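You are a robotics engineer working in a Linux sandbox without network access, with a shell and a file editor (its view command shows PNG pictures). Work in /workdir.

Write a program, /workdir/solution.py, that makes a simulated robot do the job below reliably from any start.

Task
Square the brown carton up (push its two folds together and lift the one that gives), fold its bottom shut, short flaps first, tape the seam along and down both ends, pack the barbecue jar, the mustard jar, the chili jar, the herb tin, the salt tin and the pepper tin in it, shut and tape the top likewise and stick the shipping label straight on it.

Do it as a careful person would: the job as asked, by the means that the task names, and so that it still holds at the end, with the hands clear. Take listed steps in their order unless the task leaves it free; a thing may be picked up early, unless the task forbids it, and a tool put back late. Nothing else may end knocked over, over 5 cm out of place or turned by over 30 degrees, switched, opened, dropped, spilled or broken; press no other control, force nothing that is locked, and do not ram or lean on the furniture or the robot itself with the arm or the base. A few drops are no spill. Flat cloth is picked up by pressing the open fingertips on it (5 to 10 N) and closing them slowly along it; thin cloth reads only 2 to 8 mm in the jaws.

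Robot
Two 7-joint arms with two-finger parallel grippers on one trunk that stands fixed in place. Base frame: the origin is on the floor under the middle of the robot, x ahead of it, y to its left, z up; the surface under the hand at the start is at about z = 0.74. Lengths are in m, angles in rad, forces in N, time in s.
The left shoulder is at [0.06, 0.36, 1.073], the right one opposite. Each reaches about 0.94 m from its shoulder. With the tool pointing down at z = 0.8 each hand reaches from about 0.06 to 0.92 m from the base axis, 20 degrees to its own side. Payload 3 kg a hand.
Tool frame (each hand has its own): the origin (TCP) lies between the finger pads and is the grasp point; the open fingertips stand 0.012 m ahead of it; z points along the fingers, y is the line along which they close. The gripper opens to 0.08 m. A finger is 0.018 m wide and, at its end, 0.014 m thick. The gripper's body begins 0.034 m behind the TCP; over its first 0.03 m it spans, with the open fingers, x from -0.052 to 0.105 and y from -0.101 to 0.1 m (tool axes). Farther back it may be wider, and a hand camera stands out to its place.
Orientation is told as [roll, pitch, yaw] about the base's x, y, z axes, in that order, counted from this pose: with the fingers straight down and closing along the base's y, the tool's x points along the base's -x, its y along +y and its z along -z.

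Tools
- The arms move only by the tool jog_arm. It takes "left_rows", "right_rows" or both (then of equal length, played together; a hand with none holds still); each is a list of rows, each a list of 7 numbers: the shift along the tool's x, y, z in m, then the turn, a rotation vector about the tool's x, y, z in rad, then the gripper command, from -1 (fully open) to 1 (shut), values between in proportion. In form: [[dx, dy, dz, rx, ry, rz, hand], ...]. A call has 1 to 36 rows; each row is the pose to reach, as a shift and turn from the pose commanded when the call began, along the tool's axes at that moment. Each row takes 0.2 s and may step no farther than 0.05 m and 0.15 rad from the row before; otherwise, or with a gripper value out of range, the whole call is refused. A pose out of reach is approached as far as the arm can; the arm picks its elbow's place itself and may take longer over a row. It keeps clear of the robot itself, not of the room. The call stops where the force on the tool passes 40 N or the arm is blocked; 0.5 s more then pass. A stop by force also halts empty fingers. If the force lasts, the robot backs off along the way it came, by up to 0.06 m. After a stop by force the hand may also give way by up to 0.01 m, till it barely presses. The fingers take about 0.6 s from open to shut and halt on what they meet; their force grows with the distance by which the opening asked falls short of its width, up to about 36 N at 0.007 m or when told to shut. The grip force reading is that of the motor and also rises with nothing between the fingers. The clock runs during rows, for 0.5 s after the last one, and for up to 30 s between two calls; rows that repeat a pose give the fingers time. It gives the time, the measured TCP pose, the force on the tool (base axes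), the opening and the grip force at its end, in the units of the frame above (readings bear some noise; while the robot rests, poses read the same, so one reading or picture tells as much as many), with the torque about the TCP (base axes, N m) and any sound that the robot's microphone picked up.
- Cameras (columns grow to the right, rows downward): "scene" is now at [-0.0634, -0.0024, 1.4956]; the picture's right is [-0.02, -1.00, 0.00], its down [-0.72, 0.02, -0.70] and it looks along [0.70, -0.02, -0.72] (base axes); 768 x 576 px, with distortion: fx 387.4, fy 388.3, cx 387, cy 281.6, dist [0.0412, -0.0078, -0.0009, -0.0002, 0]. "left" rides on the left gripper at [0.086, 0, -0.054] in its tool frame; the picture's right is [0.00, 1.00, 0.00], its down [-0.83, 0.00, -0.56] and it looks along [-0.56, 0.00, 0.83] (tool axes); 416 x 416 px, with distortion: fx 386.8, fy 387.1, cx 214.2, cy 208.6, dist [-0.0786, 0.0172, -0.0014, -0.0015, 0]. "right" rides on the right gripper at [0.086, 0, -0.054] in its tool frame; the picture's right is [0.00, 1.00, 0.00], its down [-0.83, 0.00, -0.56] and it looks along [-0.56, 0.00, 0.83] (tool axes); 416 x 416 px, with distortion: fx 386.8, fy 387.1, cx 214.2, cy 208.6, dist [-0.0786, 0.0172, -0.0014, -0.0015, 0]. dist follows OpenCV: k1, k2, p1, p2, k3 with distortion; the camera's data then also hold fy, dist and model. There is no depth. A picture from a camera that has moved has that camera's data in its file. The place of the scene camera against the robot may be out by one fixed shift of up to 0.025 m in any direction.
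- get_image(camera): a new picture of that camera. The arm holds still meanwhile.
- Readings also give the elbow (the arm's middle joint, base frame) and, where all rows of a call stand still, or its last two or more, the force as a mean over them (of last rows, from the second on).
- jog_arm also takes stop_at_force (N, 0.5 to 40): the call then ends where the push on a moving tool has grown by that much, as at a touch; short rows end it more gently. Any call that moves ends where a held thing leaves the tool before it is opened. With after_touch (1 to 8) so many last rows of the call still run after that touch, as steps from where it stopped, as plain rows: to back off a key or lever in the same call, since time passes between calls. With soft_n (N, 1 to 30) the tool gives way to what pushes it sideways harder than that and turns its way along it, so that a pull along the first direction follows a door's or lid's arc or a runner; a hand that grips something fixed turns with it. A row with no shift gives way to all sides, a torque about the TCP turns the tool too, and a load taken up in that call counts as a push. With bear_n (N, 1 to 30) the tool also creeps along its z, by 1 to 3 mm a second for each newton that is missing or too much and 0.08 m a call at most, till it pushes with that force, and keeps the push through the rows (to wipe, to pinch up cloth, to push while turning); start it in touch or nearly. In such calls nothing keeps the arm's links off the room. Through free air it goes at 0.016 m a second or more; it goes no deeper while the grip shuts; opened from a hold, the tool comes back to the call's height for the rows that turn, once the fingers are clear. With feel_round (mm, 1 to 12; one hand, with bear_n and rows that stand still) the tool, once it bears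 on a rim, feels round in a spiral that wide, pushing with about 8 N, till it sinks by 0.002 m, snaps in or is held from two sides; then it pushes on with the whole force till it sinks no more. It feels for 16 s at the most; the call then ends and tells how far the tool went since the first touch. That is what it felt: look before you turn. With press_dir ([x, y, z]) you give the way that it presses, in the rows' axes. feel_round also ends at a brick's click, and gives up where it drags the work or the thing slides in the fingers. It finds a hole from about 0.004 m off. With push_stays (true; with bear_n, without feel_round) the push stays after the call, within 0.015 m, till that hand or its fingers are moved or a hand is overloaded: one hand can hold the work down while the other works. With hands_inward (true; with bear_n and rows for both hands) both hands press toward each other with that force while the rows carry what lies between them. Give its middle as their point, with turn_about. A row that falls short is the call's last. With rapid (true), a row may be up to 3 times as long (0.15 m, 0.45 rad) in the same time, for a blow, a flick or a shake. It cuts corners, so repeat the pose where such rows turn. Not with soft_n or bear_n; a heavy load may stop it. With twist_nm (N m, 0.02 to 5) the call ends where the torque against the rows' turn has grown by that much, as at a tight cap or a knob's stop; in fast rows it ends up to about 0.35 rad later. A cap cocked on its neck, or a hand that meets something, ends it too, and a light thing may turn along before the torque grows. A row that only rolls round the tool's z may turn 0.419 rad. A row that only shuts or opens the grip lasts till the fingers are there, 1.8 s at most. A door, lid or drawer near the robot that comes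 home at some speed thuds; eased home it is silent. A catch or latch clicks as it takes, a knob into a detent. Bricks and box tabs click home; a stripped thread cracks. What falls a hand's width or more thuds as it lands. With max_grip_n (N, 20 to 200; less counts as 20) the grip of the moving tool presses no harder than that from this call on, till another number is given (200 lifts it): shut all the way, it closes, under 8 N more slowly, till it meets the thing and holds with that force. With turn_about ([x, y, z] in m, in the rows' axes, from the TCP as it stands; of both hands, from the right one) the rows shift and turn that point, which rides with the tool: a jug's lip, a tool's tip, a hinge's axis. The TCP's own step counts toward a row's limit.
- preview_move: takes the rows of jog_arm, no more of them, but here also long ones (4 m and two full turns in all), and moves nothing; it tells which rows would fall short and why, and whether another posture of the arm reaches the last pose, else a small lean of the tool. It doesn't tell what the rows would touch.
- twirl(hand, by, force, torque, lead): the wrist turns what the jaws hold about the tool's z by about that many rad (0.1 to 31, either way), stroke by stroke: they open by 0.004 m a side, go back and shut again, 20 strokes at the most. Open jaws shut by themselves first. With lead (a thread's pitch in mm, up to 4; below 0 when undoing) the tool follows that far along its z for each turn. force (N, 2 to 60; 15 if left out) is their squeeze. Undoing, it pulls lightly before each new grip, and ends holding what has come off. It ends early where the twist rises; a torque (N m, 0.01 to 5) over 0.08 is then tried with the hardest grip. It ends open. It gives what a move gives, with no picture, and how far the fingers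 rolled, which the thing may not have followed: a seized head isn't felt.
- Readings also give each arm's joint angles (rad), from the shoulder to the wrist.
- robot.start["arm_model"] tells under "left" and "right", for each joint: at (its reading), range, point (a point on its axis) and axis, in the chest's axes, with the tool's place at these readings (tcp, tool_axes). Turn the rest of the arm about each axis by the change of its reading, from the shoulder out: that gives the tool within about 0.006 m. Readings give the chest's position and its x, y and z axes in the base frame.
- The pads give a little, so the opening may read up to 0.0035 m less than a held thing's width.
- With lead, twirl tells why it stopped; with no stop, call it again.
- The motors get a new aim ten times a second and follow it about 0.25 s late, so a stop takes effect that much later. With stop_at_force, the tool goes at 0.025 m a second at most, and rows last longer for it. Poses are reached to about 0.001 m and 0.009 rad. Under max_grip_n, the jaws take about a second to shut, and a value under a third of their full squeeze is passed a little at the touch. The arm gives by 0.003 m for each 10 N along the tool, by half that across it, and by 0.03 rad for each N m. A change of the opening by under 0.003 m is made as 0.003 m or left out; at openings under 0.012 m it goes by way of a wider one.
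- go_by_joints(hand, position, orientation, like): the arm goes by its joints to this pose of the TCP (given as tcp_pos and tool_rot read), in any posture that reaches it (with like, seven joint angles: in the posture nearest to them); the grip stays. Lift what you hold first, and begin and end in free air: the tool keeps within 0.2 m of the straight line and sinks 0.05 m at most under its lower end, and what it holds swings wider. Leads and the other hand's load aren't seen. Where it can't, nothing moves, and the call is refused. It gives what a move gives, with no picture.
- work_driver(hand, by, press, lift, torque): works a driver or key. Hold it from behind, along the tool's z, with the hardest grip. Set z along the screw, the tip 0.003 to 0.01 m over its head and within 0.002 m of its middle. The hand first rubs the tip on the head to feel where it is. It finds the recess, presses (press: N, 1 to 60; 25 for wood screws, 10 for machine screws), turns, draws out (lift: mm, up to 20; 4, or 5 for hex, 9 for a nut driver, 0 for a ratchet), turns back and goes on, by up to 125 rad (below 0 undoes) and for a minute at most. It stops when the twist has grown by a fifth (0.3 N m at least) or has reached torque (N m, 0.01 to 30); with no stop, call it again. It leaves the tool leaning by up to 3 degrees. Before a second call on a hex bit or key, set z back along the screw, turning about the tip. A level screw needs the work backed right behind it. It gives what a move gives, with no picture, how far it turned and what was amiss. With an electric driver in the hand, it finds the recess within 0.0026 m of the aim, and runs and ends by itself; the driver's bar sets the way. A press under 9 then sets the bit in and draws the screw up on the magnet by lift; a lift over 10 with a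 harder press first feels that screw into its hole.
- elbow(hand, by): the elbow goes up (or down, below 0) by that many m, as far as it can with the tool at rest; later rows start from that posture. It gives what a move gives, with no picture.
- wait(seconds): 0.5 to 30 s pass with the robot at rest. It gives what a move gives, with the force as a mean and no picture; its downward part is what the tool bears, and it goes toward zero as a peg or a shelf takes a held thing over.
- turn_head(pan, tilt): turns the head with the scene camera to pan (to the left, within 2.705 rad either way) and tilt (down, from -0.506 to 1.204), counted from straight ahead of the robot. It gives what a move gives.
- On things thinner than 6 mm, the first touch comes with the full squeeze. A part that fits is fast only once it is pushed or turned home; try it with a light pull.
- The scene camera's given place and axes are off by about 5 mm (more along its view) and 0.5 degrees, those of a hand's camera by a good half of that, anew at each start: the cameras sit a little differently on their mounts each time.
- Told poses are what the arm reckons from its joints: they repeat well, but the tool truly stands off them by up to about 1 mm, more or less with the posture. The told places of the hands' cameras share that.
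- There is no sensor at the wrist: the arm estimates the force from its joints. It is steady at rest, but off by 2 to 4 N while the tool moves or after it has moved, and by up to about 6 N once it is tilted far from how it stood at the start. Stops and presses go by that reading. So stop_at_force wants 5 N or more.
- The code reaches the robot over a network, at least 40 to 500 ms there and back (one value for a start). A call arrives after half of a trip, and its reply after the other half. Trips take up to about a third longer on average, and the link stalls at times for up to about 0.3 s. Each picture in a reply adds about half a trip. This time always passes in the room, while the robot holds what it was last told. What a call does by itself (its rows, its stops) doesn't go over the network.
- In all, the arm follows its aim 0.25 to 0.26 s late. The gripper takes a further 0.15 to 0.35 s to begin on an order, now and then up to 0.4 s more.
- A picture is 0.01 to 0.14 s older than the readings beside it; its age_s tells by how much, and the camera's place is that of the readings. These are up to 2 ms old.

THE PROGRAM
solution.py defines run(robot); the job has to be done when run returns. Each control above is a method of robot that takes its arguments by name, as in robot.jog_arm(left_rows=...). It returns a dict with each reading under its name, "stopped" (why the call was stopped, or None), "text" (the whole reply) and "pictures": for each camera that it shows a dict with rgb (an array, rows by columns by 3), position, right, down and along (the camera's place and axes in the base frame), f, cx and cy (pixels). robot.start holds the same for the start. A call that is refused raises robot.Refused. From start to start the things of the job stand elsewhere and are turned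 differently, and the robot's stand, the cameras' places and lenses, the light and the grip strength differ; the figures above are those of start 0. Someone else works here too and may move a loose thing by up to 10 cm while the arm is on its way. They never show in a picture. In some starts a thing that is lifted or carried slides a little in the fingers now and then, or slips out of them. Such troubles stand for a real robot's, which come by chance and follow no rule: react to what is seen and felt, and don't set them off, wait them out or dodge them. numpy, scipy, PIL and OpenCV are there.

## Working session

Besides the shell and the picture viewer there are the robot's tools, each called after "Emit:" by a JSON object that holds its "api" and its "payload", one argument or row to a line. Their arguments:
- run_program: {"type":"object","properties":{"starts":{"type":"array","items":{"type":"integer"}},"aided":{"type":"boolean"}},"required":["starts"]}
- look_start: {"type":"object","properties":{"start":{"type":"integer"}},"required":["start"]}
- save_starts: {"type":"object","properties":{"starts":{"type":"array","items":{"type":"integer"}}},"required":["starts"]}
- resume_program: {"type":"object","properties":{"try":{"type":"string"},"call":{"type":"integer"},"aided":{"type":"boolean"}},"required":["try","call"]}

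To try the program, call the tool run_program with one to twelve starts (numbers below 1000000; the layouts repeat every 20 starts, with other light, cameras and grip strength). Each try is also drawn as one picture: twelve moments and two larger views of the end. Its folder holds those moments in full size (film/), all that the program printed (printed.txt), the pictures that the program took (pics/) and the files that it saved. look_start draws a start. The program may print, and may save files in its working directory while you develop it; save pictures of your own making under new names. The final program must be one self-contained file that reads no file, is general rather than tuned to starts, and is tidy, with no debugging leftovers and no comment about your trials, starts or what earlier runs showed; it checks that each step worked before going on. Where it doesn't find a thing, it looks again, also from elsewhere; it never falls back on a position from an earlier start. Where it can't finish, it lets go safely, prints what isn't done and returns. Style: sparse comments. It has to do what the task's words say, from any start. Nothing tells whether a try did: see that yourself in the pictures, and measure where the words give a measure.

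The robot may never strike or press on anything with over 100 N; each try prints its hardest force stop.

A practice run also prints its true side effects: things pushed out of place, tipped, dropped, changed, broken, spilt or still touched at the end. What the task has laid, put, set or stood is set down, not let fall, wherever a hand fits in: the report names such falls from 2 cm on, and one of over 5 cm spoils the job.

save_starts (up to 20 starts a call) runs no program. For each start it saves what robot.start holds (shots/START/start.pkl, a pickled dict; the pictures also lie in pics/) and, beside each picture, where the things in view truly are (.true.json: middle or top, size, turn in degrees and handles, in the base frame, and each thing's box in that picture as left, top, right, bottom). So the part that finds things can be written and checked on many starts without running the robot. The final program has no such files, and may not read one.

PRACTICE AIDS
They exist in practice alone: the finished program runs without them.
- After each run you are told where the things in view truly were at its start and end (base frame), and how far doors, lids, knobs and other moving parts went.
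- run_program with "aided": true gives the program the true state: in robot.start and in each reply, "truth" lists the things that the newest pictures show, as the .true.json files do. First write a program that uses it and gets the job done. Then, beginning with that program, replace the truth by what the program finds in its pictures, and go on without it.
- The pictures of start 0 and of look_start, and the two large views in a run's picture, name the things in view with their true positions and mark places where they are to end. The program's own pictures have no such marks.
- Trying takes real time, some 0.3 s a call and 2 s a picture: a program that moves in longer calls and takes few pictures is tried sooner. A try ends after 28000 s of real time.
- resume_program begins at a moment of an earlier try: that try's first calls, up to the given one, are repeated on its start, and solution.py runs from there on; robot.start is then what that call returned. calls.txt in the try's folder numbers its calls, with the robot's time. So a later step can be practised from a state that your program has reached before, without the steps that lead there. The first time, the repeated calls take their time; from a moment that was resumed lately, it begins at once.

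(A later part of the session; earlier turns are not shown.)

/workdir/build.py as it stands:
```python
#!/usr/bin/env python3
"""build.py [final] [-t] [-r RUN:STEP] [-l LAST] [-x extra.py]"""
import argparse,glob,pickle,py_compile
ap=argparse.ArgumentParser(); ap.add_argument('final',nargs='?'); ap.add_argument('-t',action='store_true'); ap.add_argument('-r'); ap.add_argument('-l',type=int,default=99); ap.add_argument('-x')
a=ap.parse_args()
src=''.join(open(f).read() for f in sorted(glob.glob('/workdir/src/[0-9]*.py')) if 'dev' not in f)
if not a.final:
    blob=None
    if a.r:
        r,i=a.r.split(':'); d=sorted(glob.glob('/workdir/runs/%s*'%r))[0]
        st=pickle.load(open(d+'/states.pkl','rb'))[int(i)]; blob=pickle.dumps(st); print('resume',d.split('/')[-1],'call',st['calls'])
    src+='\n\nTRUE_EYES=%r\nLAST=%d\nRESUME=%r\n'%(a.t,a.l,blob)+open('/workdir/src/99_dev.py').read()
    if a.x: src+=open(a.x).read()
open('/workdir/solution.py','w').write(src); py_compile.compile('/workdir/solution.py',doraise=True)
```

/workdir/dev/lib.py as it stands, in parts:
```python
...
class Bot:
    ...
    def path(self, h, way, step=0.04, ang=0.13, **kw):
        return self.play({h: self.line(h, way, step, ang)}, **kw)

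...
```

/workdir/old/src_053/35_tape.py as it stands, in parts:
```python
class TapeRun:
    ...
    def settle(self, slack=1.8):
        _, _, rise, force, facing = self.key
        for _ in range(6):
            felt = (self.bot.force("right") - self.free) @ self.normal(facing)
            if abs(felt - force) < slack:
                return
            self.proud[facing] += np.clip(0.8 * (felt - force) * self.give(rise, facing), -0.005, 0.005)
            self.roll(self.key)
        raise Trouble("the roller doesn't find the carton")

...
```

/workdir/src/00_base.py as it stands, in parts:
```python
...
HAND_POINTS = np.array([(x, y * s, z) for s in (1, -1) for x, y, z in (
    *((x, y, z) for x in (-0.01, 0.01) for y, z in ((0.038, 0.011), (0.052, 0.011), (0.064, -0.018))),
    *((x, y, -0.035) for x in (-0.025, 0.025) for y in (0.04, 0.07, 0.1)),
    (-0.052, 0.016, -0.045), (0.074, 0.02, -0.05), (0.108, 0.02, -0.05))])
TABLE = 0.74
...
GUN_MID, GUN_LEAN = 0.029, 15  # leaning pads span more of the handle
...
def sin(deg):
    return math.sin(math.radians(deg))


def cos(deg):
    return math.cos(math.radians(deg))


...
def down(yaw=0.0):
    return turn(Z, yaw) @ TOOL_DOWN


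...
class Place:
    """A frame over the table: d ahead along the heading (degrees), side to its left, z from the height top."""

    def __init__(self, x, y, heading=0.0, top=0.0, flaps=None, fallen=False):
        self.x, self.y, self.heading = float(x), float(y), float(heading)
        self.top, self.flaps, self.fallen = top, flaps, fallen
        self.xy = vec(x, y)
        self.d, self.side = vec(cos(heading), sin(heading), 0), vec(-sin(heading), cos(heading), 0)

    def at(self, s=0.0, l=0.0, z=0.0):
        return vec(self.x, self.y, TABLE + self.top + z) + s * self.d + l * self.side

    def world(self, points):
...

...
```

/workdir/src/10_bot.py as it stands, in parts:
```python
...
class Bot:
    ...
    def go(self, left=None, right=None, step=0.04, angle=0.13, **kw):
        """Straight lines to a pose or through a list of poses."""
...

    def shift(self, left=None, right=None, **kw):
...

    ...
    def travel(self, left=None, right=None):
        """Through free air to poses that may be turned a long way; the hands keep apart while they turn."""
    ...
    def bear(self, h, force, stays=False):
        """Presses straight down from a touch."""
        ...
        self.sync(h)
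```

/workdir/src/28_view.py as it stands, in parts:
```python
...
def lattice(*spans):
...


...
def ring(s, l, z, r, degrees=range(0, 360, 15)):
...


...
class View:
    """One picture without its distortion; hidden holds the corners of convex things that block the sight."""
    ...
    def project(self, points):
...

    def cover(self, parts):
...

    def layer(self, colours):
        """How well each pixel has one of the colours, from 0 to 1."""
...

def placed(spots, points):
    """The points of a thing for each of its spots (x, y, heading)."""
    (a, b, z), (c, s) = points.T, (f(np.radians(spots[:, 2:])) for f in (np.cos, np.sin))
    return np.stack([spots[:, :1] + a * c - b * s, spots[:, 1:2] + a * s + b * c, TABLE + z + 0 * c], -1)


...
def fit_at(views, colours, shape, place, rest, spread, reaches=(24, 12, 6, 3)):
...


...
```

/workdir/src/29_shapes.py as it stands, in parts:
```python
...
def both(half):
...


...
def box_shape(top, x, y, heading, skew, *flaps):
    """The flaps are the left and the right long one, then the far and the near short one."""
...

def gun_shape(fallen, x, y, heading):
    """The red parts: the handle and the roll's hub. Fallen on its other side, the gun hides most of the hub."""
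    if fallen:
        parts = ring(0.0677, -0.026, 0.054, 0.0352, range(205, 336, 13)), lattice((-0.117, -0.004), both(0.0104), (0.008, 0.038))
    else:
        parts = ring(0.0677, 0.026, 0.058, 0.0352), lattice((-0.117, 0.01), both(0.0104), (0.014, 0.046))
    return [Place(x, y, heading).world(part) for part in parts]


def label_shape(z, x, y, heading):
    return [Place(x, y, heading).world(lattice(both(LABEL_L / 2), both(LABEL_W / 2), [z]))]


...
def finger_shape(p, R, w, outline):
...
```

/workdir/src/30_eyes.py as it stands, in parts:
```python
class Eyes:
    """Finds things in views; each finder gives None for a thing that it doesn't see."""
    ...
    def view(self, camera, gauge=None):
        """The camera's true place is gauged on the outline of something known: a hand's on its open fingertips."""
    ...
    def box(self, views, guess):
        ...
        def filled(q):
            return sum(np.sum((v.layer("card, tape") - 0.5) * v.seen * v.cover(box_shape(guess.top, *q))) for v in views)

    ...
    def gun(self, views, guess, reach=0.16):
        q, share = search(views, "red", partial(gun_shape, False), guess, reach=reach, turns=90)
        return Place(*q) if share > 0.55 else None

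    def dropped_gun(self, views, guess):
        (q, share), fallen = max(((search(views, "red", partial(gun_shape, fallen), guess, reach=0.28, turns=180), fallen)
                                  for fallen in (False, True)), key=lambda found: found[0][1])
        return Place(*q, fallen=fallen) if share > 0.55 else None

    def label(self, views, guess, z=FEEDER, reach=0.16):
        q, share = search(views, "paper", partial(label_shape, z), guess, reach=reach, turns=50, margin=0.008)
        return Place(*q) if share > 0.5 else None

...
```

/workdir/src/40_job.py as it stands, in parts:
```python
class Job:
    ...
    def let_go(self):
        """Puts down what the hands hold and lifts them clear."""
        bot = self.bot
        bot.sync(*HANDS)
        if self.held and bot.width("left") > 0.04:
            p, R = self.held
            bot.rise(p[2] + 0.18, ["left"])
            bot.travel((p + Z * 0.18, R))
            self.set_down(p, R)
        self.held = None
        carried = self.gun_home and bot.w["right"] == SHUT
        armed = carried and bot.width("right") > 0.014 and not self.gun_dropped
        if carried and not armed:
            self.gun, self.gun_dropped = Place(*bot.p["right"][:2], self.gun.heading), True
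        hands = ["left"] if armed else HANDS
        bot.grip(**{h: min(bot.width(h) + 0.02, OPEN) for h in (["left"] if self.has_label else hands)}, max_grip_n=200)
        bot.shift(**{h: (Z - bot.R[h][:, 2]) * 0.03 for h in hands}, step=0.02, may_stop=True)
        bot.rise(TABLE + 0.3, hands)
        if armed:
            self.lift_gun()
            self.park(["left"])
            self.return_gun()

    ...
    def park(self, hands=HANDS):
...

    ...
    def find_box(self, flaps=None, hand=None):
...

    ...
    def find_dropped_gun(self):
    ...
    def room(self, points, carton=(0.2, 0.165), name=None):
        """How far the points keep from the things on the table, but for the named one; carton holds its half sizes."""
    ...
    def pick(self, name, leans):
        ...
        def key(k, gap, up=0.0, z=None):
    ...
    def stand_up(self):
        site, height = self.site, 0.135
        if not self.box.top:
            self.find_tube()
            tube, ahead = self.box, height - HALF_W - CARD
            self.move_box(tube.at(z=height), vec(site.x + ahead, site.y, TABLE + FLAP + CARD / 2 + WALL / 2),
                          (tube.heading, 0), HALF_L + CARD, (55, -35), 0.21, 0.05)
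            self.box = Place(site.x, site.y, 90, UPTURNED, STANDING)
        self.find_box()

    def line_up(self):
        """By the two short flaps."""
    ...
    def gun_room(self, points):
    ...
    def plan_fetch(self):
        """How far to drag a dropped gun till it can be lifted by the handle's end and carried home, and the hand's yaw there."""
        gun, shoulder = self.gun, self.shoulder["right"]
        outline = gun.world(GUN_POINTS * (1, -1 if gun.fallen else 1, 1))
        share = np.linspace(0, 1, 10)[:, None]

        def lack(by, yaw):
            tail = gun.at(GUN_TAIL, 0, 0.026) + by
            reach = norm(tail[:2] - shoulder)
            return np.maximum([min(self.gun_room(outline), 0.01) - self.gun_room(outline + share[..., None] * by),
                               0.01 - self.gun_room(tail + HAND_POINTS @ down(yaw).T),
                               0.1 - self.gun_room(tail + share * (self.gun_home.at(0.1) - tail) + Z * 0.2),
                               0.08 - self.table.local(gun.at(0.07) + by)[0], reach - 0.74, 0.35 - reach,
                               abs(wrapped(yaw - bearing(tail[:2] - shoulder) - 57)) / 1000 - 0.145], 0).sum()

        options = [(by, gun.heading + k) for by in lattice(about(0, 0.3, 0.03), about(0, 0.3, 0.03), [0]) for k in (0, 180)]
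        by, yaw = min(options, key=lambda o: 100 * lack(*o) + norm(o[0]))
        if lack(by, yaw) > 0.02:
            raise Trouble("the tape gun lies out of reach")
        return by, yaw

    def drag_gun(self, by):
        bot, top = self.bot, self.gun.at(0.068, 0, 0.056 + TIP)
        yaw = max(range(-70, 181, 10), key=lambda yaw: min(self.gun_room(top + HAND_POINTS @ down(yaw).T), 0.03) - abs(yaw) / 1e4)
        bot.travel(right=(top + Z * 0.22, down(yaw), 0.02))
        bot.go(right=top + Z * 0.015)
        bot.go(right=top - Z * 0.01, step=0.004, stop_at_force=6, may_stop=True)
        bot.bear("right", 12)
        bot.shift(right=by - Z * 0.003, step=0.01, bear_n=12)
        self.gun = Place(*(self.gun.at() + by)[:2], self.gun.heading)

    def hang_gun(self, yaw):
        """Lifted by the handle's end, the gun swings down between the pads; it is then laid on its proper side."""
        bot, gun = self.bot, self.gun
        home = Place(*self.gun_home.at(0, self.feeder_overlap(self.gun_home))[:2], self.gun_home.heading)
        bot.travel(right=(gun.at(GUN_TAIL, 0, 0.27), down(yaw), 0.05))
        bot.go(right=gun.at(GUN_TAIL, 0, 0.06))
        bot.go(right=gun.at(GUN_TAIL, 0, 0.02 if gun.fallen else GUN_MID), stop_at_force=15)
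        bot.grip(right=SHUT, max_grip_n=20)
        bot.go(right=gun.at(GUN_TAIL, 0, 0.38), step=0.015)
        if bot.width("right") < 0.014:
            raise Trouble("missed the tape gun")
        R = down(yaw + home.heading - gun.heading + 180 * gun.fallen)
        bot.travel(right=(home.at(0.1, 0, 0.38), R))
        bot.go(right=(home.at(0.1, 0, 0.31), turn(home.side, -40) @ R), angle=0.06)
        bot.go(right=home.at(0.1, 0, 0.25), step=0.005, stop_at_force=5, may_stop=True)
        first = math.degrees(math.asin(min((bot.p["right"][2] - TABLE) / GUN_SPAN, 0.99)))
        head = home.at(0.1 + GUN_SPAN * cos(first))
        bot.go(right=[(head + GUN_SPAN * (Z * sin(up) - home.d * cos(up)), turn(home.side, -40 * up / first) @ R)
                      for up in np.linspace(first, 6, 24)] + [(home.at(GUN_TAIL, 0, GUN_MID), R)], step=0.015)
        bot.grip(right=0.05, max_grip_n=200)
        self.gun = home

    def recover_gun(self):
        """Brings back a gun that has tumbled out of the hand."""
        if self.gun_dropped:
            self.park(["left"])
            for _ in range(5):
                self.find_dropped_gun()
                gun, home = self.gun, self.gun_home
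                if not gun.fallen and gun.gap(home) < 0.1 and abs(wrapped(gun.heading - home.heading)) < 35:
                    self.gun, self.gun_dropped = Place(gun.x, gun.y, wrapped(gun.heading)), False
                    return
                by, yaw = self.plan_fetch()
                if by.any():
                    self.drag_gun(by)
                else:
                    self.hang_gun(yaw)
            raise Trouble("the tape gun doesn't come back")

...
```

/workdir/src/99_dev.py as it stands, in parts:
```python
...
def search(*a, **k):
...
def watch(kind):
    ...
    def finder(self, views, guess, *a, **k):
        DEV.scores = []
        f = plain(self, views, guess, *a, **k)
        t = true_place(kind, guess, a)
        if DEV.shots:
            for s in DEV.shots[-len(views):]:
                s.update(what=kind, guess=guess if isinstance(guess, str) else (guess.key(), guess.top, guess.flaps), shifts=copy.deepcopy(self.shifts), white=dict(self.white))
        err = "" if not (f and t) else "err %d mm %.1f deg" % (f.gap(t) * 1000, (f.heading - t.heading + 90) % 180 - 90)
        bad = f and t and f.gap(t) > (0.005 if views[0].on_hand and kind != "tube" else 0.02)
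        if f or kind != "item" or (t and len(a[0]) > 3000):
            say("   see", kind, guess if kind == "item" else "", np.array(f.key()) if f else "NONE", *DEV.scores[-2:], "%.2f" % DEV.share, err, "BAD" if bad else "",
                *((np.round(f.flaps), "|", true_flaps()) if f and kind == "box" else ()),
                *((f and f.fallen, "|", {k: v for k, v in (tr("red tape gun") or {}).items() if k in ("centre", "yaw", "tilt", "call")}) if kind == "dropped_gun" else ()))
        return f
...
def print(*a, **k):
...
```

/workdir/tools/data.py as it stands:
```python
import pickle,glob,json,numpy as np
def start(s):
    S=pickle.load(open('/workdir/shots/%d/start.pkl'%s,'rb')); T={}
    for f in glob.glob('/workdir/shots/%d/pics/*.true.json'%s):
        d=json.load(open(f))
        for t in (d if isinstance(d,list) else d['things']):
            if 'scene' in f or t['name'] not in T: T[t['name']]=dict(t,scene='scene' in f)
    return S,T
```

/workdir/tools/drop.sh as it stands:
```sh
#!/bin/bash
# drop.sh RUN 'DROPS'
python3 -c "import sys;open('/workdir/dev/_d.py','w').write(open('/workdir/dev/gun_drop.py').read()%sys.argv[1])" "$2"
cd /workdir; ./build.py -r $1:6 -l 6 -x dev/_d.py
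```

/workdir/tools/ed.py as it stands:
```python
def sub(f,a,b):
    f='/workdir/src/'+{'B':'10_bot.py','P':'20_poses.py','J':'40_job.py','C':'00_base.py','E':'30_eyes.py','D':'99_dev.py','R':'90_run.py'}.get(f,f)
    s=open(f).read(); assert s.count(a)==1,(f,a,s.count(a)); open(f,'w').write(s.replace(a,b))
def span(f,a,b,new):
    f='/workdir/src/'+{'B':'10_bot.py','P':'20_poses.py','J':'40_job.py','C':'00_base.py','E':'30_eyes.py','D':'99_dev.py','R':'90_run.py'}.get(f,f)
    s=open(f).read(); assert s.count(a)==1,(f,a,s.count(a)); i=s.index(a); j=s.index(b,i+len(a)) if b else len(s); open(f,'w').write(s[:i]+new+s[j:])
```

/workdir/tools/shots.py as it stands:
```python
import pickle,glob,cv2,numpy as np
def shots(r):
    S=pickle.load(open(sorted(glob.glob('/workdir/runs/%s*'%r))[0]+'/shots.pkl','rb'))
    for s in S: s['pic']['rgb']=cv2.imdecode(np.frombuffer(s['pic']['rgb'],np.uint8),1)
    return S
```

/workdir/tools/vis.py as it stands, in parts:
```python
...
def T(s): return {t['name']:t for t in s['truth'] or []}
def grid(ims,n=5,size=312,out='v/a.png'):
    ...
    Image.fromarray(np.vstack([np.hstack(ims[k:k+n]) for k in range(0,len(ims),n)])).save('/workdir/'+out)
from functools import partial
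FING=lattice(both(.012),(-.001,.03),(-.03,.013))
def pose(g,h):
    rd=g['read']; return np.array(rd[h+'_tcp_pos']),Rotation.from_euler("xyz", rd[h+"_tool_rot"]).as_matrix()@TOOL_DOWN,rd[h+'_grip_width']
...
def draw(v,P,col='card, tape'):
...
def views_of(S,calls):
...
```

View /workdir/runs/078_start41/film.png

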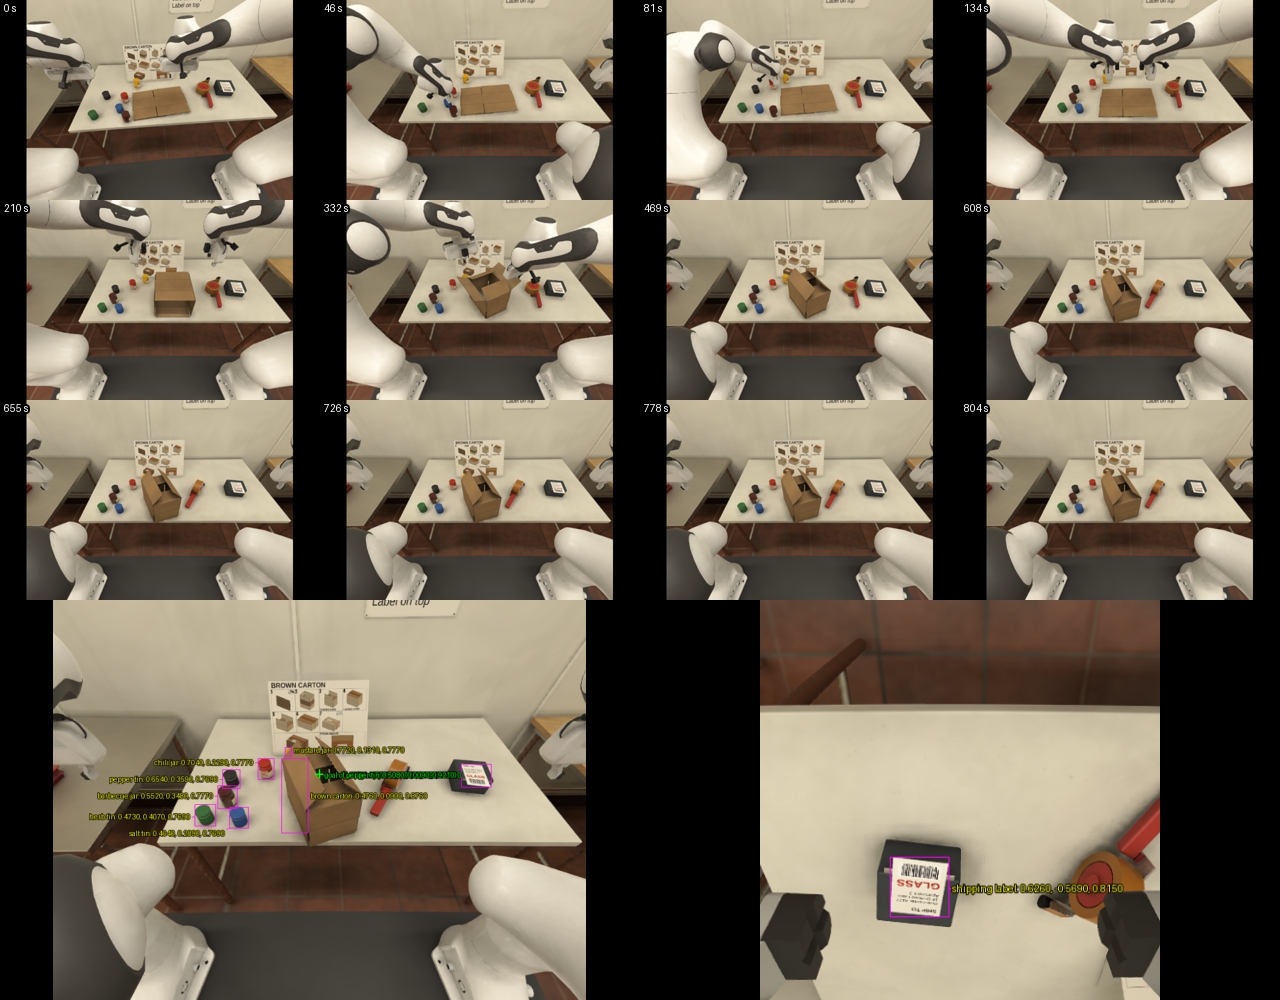

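```bash
cd /workdir && python3 - <<'E'
import sys; sys.path.insert(0,'tools')
from vis import *
S=shots('078_start41')
ims=[np.array(s['pic']['rgb']) for s in S if s['call'] in (221,263,265)]
sc=[s for s in S if s['call']==268][0]; im=np.array(sc['pic']['rgb'])[120:330,340:550]; ims.append(cv2.resize(im,(416,416),interpolation=cv2.INTER_CUBIC))
grid(ims,2,480)
for s in S:
    if s['call'] in (221,263): print(T(s)['red tape gun'])
E
```

```text
{'name': 'red tape gun', 'centre': [0.637, -0.399, 0.769], 'size': [0.307, 0.125, 0.058], 'yaw': -7.0, 'tilt': 0, 'foot_top_z': [0.74, 0.798], 'handles': [[0.542, -0.404, 0.769]]}
{'name': 'red tape gun', 'centre': [0.617, -0.265, 0.786], 'size': [0.307, 0.125, 0.058], 'yaw': -32.0, 'tilt': 90, 'foot_top_z': [0.706, 0.865], 'handles': [[0.54, -0.216, 0.758]]}
```

View /workdir/v/a.png

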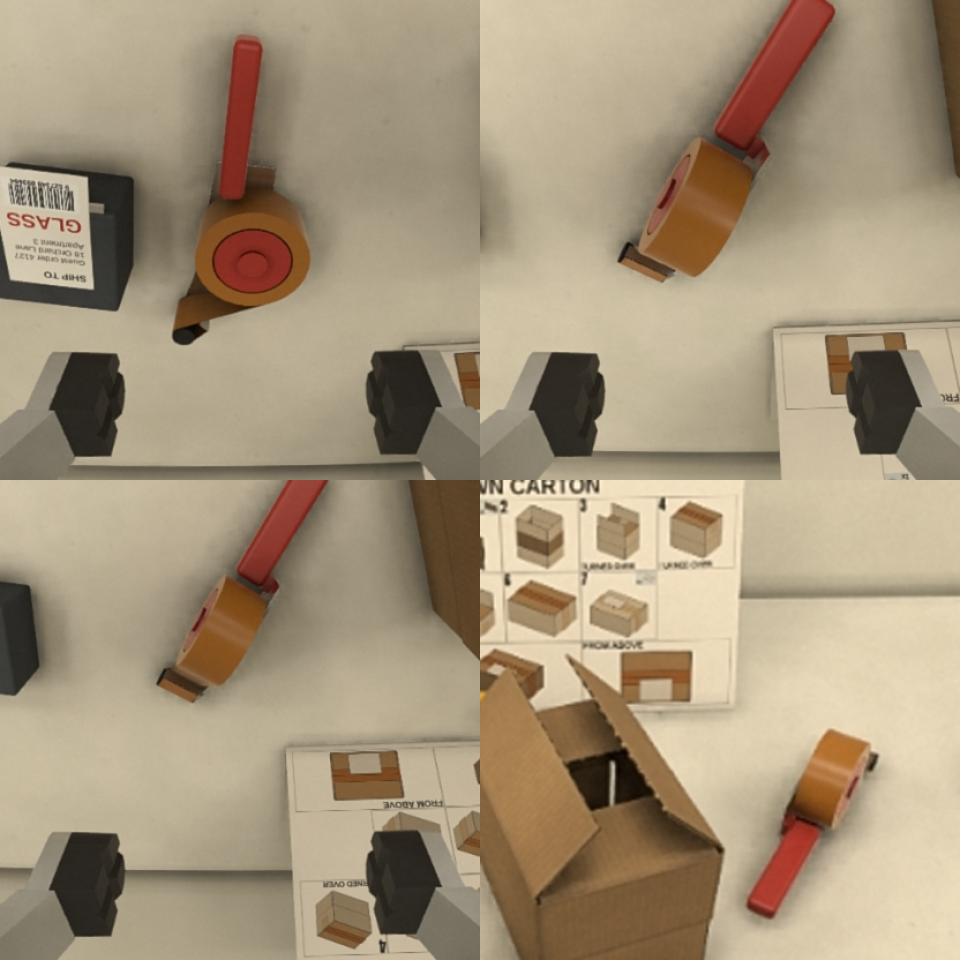

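```bash
cd /workdir && python3 - <<'E'
import sys; sys.path.insert(0,'tools')
from ed import *
span('29_shapes.py','def gun_shape(','def label_shape','''def gun_shape(roll, x, y, heading):
    """The handle and the roll's hub, most of which is hidden on the gun's other side; on its edge, the handle and the roll."""
    if roll == 90:
        handle = lattice((-0.117, 0.01), both(0.016), (0, 0.021))
        parts = (np.vstack([ring(0.064, 0.057, side, 0.054)[:, [0, 2, 1]] for side in both(0.024)]),
                 handle + (handle[:, :1] + 0.117) * Z * 0.17)
    elif roll == 180:
        parts = ring(0.0677, -0.026, 0.054, 0.0352, range(205, 336, 13)), lattice((-0.117, -0.004), both(0.0104), (0.008, 0.038))
    else:
        parts = ring(0.0677, 0.026, 0.058, 0.0352), lattice((-0.117, 0.01), both(0.0104), (0.014, 0.046))
    return [Place(x, y, heading).world(part) for part in parts]


''')
span('E','    def dropped_gun(','    def label(','''    def dropped_gun(self, views, guess):
        fits = {roll: search(views, colours, partial(gun_shape, roll), guess, reach=0.28, turns=180)
                for roll, colours in ((0, "red"), (90, "red, tape"), (180, "red"))}
        roll = max(fits, key=lambda roll: fits[roll][1])
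        return Place(*fits[roll][0], roll=roll) if fits[roll][1] > 0.55 else None

''')
sub('E','partial(gun_shape, False)','partial(gun_shape, 0)')
sub('C','flaps=None, fallen=False','flaps=None, roll=0')
sub('C','self.top, self.flaps, self.fallen = top, flaps, fallen','self.top, self.flaps, self.roll = top, flaps, roll')
sub('D','f and f.fallen','f and f.roll')
E
cat > /tmp/t.py <<'E'
import sys,time; sys.path.insert(0,'tools')
from vis import *
ims=[]
for run,calls in (('078_start41',(221,263,265,268)),('076_start41',(192,195,198,202))):
    S=shots(run); S0=shots('078_start41')
    for c in calls:
        g=[s for s in S if s['call']==c]
        if not g: continue
        g=g[0]; src=[k for k in S0 if 'shifts' in k][-1]; h=g['cam']
        sh=sorted(src['shifts'][h]); sh=np.median(sh[len(sh)//2:] or [(0,0,0,0)],0)[1:]
        v=View(g['pic'],src['white'][h],sh,finger_shape(*pose(g,h),FING) if h!='scene' else ())
        t=T(g).get('red tape gun'); t0=time.time()
        fits={r:search([v],col,partial(gun_shape,r),Place(0.63,-0.25,0),reach=0.28,turns=180) for r,col in ((0,'red'),(90,'red, tape'),(180,'red'))}
        print(run,c,h,t and (t['handles'],t['yaw'],t['tilt']),{r:(np.round(f[0],3).tolist(),round(f[1],2)) for r,f in fits.items()},round(time.time()-t0,1))
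        r=max(fits,key=lambda r:fits[r][1]); im=draw(v,gun_shape(r,*fits[r][0]),'red, tape' if r==90 else 'red')
        ims.append(im if h!='scene' else cv2.resize(im[100:350,330:580],(416,416)))
grid(ims,4,330)
E
python3 /tmp/t.py
```

```text
078_start41 221 right ([[0.542, -0.404, 0.769]], -7.0, 0) {0: ([0.6, -0.413, -6.841], np.float64(0.95)), 90: ([0.597, -0.402, 2.043], np.float64(0.23)), 180: ([0.603, -0.414, -7.233], np.float64(0.63))} 2.1
078_start41 263 right ([[0.54, -0.216, 0.758]], -32.0, 90) {0: ([0.584, -0.252, -34.459], np.float64(0.31)), 90: ([0.592, -0.251, -31.636], np.float64(0.65)), 180: ([0.599, -0.261, -35.509], np.float64(0.3))} 2.0
078_start41 265 right ([[0.54, -0.216, 0.758]], -32.0, 90) {0: ([0.584, -0.254, -36.15], np.float64(0.23)), 90: ([0.621, -0.269, -31.599], np.float64(0.49)), 180: ([0.594, -0.26, -36.831], np.float64(0.29))} 1.8
078_start41 268 scene None {0: ([0.579, -0.247, -35.37], np.float64(0.42)), 90: ([0.595, -0.247, -29.482], np.float64(0.77)), 180: ([0.587, -0.252, -36.326], np.float64(0.39))} 1.4
076_start41 192 right ([[0.763, -0.034, 0.761]], -62.0, 176) {0: ([0.828, -0.255, -60.807], np.float64(0.17)), 90: ([0.814, -0.239, -62.395], np.float64(0.19)), 180: ([0.83, -0.256, -60.537], np.float64(0.23))} 2.0
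076_start41 195 right ([[0.763, -0.034, 0.761]], -62.0, 176) {0: ([0.735, -0.003, 120.824], np.float64(0.31)), 90: ([0.768, -0.081, -77.869], np.float64(0.17)), 180: ([0.73, 0.014, 120.785], np.float64(0.69))} 1.9
076_start41 198 right None {0: ([0.781, -0.083, 100.591], np.float64(0.22)), 90: ([0.783, -0.084, 100.621], np.float64(0.17)), 180: ([0.735, 0.001, 121.091], np.float64(0.68))} 1.8
076_start41 202 scene None {0: ([0.824, -0.184, 150.176], np.float64(0.11)), 90: ([0.756, -0.179, 162.486], np.float64(0.44)), 180: ([0.761, -0.095, -39.78], np.float64(0.33))} 1.7
```

View /workdir/v/a.png

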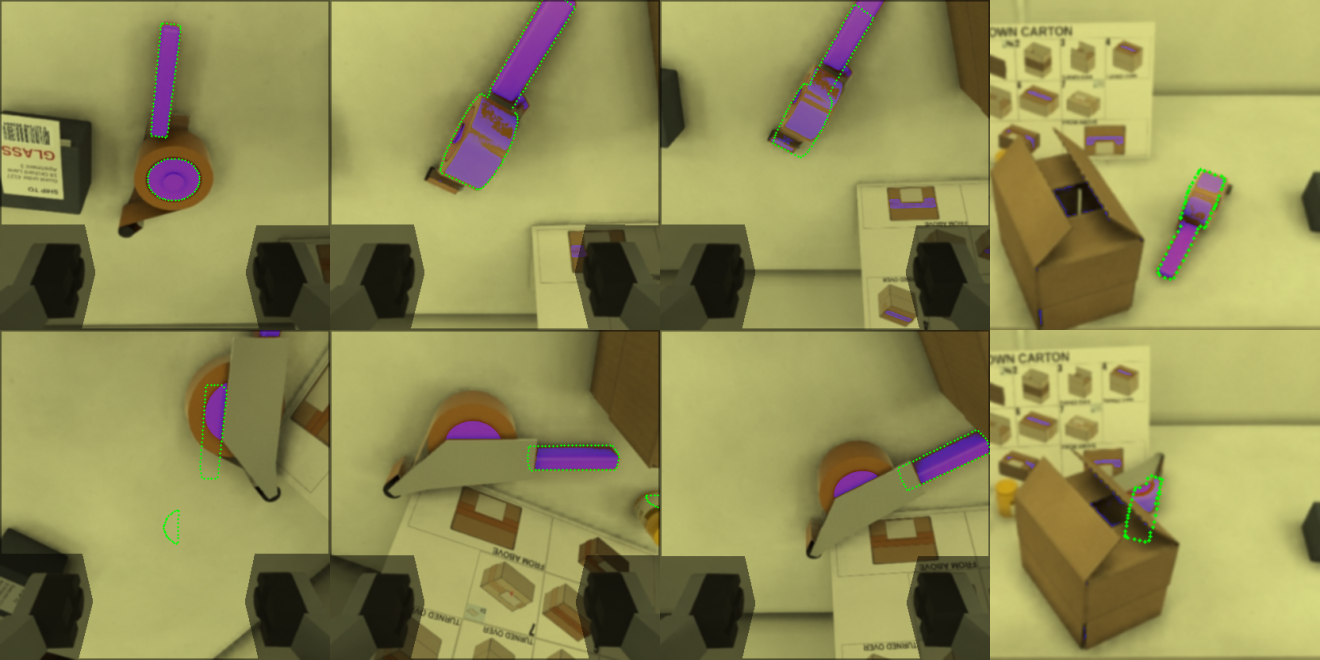

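```bash
cd /workdir && cat > /tmp/t2.py <<'E'
import sys,time,glob; sys.path.insert(0,'tools')
from vis import *
for run in sorted(glob.glob('runs/075*'))[:12]:
    S=shots(run[5:]); g=[s for s in S if s.get('what')=='gun' and s['cam']=='right'][0]
    v=views_of(S,[g['call']])[0]; t=T(g)['red tape gun']; P=Place(*Place(*t["handles"][0][:2], t["yaw"]).at(0.0585)[:2], t["yaw"])
    top=P.world(ring(0.0677,0.026,0.053,0.046)); side=P.world(ring(0.0677,0.026,0.03,0.054,range(-20,21,10)))
    f=lambda p: np.median(v.pick(v.tint,v.project(p)),axis=1)
    print(run[-2:],f(top),np.median(v.pick(v.rgb.max(2),v.project(top))).round(2))
S=shots('078_start41'); v=views_of(S,[263])[0]; P=Place(0.592,-0.251,-31.6)
pts=P.world(ring(0.064,0.057,0,0.054,range(20,161,20))[:,[0,2,1]]); print(v.pick(v.tint,v.project(pts)), v.pick(v.rgb.max(2),v.project(pts)))
E
python3 /tmp/t2.py
```

```text
Traceback (most recent call last):
  File "/tmp/t2.py", line 5, in <module>
    v=views_of(S,[g['call']])[0]; t=T(g)['red tape gun']; P=Place(*Place(*t["handles"][0][:2], t["yaw"]).at(0.0585)[:2], t["yaw"])
                                    ~~~~^^^^^^^^^^^^^^^^
KeyError: 'red tape gun'
```

```bash
cd /workdir && sed -i "s/if s.get('what')=='gun' and s\['cam'\]=='right'\]/if s.get('what')=='gun' and s['cam']=='right' and 'red tape gun' in T(s)]/" /tmp/t2.py && sed -i 's/for run in sorted(glob.glob(.runs\/075\*.))\[:12\]/for run in sorted(glob.glob("runs\/075*"))[1:12]/' /tmp/t2.py && python3 /tmp/t2.py
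```

```text
42 [ 0.392 -0.674] 0.72
43 [ 0.391 -0.681] 0.71
44 [ 0.396 -0.666] 0.7
47 [ 0.391 -0.665] 0.74
49 [ 0.388 -0.657] 0.75
51 [ 0.391 -0.644] 0.82
53 [ 0.394 -0.675] 0.81
54 [ 0.387 -0.67 ] 0.81
56 [ 0.394 -0.675] 0.76
57 [ 0.397 -0.658] 0.64
59 [ 0.402 -0.67 ] 0.72
[[ 0.302  0.243  0.352  0.405  0.429  0.329  0.447  0.468]
 [-0.385 -0.285 -0.52  -0.707 -0.827 -0.386 -0.935 -0.953]] [0.663 0.692 0.651 0.647 0.641 0.675 0.585 0.539]
```

```bash
cd /workdir && python3 - <<'E'
import sys; sys.path.insert(0,'tools')
from ed import *
span('E','    def dropped_gun(','    def label(','''    def dropped_gun(self, views, guess):
        """By its handle; the head is then tried at both ends of that, on each side and on edge."""
        handle, found = Place(*search(views, "red", handle_shape, guess, reach=0.3, turns=90)[0]), []
        for end, (roll, colours) in product((0, 180), ((0, "red"), (90, "red, tape, card"), (180, "red"))):
            start = Place(*handle.at(0.057 * cos(end))[:2], handle.heading + end)
            q, share = fit_at(views, colours, partial(gun_shape, roll), start, (), (), (12, 6, 3))
            if share > 0.55:
                found.append((filling(views, colours, gun_shape(roll, *q)), Place(*q, roll=roll)))
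        return max(found, key=lambda f: f[0])[1] if found else None

''')
sub('E','''            return sum(np.sum((v.layer("card, tape") - 0.5) * v.seen * v.cover(box_shape(guess.top, *q))) for v in views)''',
'''            return filling(views, "card, tape", box_shape(guess.top, *q))''')
sub('28_view.py','def placed(','''def filling(views, colours, parts):
    """By how many pixels the colours outweigh all others within the parts."""
    return sum(np.sum((2 * view.layer(colours) - 1) * view.seen * view.cover(parts)) for view in views)


def placed(''')
sub('29_shapes.py','def label_shape','''def handle_shape(x, y, heading):
    return [Place(x, y, heading).world(lattice(both(0.06), both(0.012), (0.012, 0.04)))]


def label_shape''')
sub('C','from functools import partial\n','from functools import partial\nfrom itertools import product\n')
E
cat > /tmp/t.py <<'E'
import sys,time; sys.path.insert(0,'tools')
from vis import *
ims=[]; E=Eyes(None)
for run,calls in (('078_start41',(221,263,265,268)),('076_start41',(192,195,198,202))):
    S=shots(run); S0=shots('078_start41')
    for c in calls:
        g=[s for s in S if s['call']==c]
        if not g: continue
        g=g[0]; src=[k for k in S0 if 'shifts' in k][-1]; h=g['cam']
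        sh=sorted(src['shifts'][h]); sh=np.median(sh[len(sh)//2:] or [(0,0,0,0)],0)[1:]
        v=View(g['pic'],src['white'][h],sh,finger_shape(*pose(g,h),FING) if h!='scene' else ())
        t=T(g).get('red tape gun'); t0=time.time()
        f=E.dropped_gun([v],Place(0.63,-0.25,0))
        print(run,c,h,t and (t['handles'],t['yaw'],t['tilt']),f and (np.round(f.key(),3),f.roll),round(time.time()-t0,1))
        im=draw(v,gun_shape(f.roll,*f.key()) if f else handle_shape(0.63,-0.25,0),'red')
        ims.append(im if h!='scene' else cv2.resize(im[100:350,330:580],(416,416)))
grid(ims,4,330)
E
python3 /tmp/t.py
```

```text
078_start41 221 right ([[0.542, -0.404, 0.769]], -7.0, 0) (array([ 0.6  , -0.413, -6.839]), 0) 0.5
078_start41 263 right ([[0.54, -0.216, 0.758]], -32.0, 90) (array([  0.593,  -0.252, -31.717]), 90) 0.4
078_start41 265 right ([[0.54, -0.216, 0.758]], -32.0, 90) (array([  0.592,  -0.252, -31.792]), 90) 0.3
078_start41 268 scene None (array([  0.594,  -0.249, -31.799]), 90) 0.4
076_start41 192 right ([[0.763, -0.034, 0.761]], -62.0, 176) None 0.5
076_start41 195 right ([[0.763, -0.034, 0.761]], -62.0, 176) (array([  0.791,  -0.09 , -60.387]), 180) 0.4
076_start41 198 right None None 0.3
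076_start41 202 scene None None 0.3
```

```bash
cd /workdir && cat >> /tmp/t.py <<'E'
S=shots('076_start41'); g=[s for s in S if s['call']==198][0]; h='right'
sh=sorted(src['shifts'][h]); sh=np.median(sh[len(sh)//2:] or [(0,0,0,0)],0)[1:]
v=View(g['pic'],src['white'][h],sh,finger_shape(*pose(g,h),FING))
for G in (Place(0.63,-0.25,0),Place(0.685,-0.148,0)):
  q,s=search([v],"red",handle_shape,G,reach=0.3,turns=90); print(q,s); H=Place(*q)
  for end,(roll,c) in product((0,180),((0,'red'),(90,'red, tape, card'),(180,'red'))):
    st=Place(*H.at(0.057*cos(end))[:2],H.heading+end); q,s=fit_at([v],c,partial(gun_shape,roll),st,(),(),(12,6,3)); print('  ',end,roll,q,round(s,2),round(filling([v],c,gun_shape(roll,*q))))
E
python3 /tmp/t.py | tail -14
```

```text
[  0.774  -0.148 -58.895] 0.22950819672131148
   0 0 [  0.799  -0.192 -58.723] 0.12 -4897
   0 90 [  0.8    -0.199 -64.494] 0.18 -5677
   0 180 [  0.81   -0.201 -58.781] 0.16 -2408
   180 0 [  0.743  -0.101 121.251] 0.11 -7289
   180 90 [  0.745  -0.118 131.811] 0.23 876
   180 180 [  0.74   -0.107 128.824] 0.19 -1061
[  0.767  -0.057 -58.73 ] 0.34375
   0 0 [  0.794  -0.108 -58.69 ] 0.2 -1728
   0 90 [  0.795  -0.11  -64.724] 0.25 -4335
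   0 180 [  0.787  -0.086 -59.037] 0.74 2604
   180 0 [  0.739  -0.016 121.316] 0.35 761
   180 90 [  0.72    0.012 128.229] 0.31 1850
   180 180 [  0.735   0.001 121.326] 0.63 1509
```

```bash
cd /workdir && python3 - <<'E'
import sys; sys.path.insert(0,'tools')
from ed import *
sub('J','(1, -1 if gun.fallen else 1, 1)','(1, cos(gun.roll), 1)')
sub('J','0.02 if gun.fallen else GUN_MID','0.02 if gun.roll else GUN_MID')
sub('J','180 * gun.fallen','gun.roll')
span('J','    def drag_gun(','    def hang_gun(','''    def touch_gun(self, top, force):
        bot = self.bot
        yaw = max(range(-70, 181, 10), key=lambda yaw: min(self.gun_room(top + HAND_POINTS @ down(yaw).T), 0.03) - abs(yaw) / 1e4)
        bot.travel(right=(np.r_[top[:2], TABLE + 0.3], down(yaw), 0.01))
        bot.go(right=top + Z * 0.025)
        bot.go(right=top, step=0.004, stop_at_force=6, may_stop=True)
        bot.bear("right", force)

    def drag_gun(self, by):
        self.touch_gun(self.gun.at(0.068, 0, 0.056), 12)
        self.bot.shift(right=by, step=0.01, bear_n=12)
        self.gun = Place(*(self.gun.at() + by)[:2], self.gun.heading)

    def tip_gun(self):
        """Rolls a gun that stands on its edge over by the rim of its roll, to the side where there is room."""
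        bot, gun = self.bot, self.gun
        side = max((1, -1), key=lambda s: min(self.gun_room(gun.world(lattice((0, 0.064, 0.13), [0.14 * s], [0.03]))), 0))
        self.touch_gun(gun.at(0.064, 0.02 * side, 0.111), 7)
        bot.go(right=[bot.p["right"] + (gun.side * side * sin(a) + Z * (cos(a) - 1)) * 0.111 for a in range(4, 45, 4)], bear_n=7)

''')
sub('J','if not gun.fallen and gun.gap','if not gun.roll and gun.gap')
sub('J','''                by, yaw = self.plan_fetch()
''','''                if gun.roll == 90:
                    self.tip_gun()
                    continue
                by, yaw = self.plan_fetch()
''')
sub('J','''            for _ in range(5):
                self.find_dropped_gun()''','''            for _ in range(6):
                self.find_dropped_gun()''')
sub('J','''            self.park(["left"])
            for _ in range(6):''','''            self.find_box()
            self.park(["left"])
            for _ in range(6):''')
E
grep -n fallen src/*.py; tools/drop.sh 075_start41 '[("far",0.4),("far",0.75),("near",0.5)]'
```

```text
resume 075_start41 call 184
```

Emit:
{"api": "resume_program", "payload": {
  "try": "076_start41",
  "call": 184,
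  "aided": true
}}

```text
start 41: the program ran to its end; ended at 1087 s after 379 calls; force stops 2, the hardest at 40 N; side effects: none; picture: runs/079_start41/film.png
truly, at the start (base frame, m): brown carton middle [0.57, 0.038, 0.742], turned -84.0 degrees; barbecue jar middle [0.436, 0.185, 0.777], turned 87.0 degrees; brown carton inside top [0.525, 0.034, 0.828], turned -84.0 degrees; mustard jar middle [0.772, 0.131, 0.777], turned 60.0 degrees; chili jar middle [0.611, 0.214, 0.777], turned -107.0 degrees; herb tin middle [0.473, 0.407, 0.769], turned 137.0 degrees; salt tin middle [0.515, 0.24, 0.769], turned 163.0 degrees; pepper tin middle [0.654, 0.359, 0.769], turned 146.0 degrees; shipping label middle [0.626, -0.569, 0.815], turned -99.0 degrees; brown carton back bottom flap middle [0.493, -0.14, 0.752], turned to 0.0 degrees (shut 90.0, open 0.0); brown carton right bottom flap middle [0.5, -0.174, 0.745], turned to -0.0 degrees (shut 90.0, open 0.0); brown carton back wall middle [0.586, -0.131, 0.752], turned to 178.0 degrees (shut 90.0, open 0.0); brown carton back top flap middle [0.679, -0.122, 0.752], turned to 0.0 degrees (shut 90.0, open 0.0); brown carton front bottom flap middle [0.476, 0.029, 0.742], turned to 0.0 degrees (shut 90.0, open 0.0); brown carton left bottom flap middle [0.477, 0.065, 0.749], turned to 0.0 degrees (shut 90.0, open 0.0); brown carton left wall middle [0.566, 0.073, 0.749], turned to 2.0 degrees (shut 90.0, open 0.0)
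truly, at the end (base frame, m): brown carton middle [0.458, 0.273, 0.876], turned 159.0 degrees; barbecue jar middle [0.552, 0.348, 0.777], turned 91.0 degrees; mustard jar middle [0.771, 0.131, 0.777], turned 59.0 degrees; chili jar middle [0.704, 0.229, 0.777], turned -103.0 degrees; herb tin middle [0.473, 0.407, 0.769], turned 137.0 degrees; salt tin middle [0.466, 0.299, 0.769], turned 164.0 degrees; pepper tin middle [0.654, 0.359, 0.769], turned 146.0 degrees; shipping label middle [0.626, -0.569, 0.815], turned -99.0 degrees; brown carton front bottom flap middle [0.447, 0.245, 0.959], turned to 42.6 degrees (shut 90.0, open 0.0); brown carton right bottom flap middle [0.35, 0.22, 0.924], turned to 88.7 degrees (shut 90.0, open 0.0); brown carton right wall middle [0.31, 0.236, 0.876], turned to 87.9 degrees (shut 90.0, open 0.0); brown carton back bottom flap middle [0.4, 0.141, 0.958], turned to 44.0 degrees (shut 90.0, open 0.0); brown carton right top flap middle [0.31, 0.237, 0.787], turned to 0.0 degrees (shut 90.0, open 0.0); brown carton left bottom flap middle [0.497, 0.166, 0.924], turned to 88.6 degrees (shut 90.0, open 0.0); brown carton front top flap middle [0.457, 0.271, 0.783], turned to 1.6 degrees (shut 90.0, open 0.0)
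truly, parts that move: brown carton back bottom flap turns from 90 (shut) to 0 (open) degrees: 0 at the start, 0 to 44.8 on the way, 44 at the end; brown carton right bottom flap turns from 90 (shut) to 0 (open) degrees: -0 at the start, -0 to 88.7 on the way, 88.7 at the end; brown carton back wall turns from 90 (shut) to 0 (open) degrees: 178 at the start, 91.9 to 178 on the way, 92.1 at the end; brown carton back top flap turns from 90 (shut) to 0 (open) degrees: 0 at the start, -0.2 to 1.5 on the way, -0.2 at the end; brown carton front bottom flap turns from 90 (shut) to 0 (open) degrees: 0 at the start, 0 to 43.3 on the way, 42.6 at the end; brown carton left bottom flap turns from 90 (shut) to 0 (open) degrees: 0 at the start, 0 to 90 on the way, 88.6 at the end; brown carton left wall turns from 90 (shut) to 0 (open) degrees: 2 at the start, 2 to 88.1 on the way, 87.9 at the end; brown carton right wall turns from 90 (shut) to 0 (open) degrees: 88 at the start, 87.8 to 88.1 on the way, 87.9 at the end
drop: injected
drop: injected
drop: injected
tidy: a move fell short (stopped in row 5 (right hand): the force on the tool passed its limit at 40 N (the readings are from after the stop); the com
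tidy: a move fell short (stopped in row 3 (right hand): the force on the tool passed its limit at 40 N (the readings are from after the stop); the com
END tape the bottom
```

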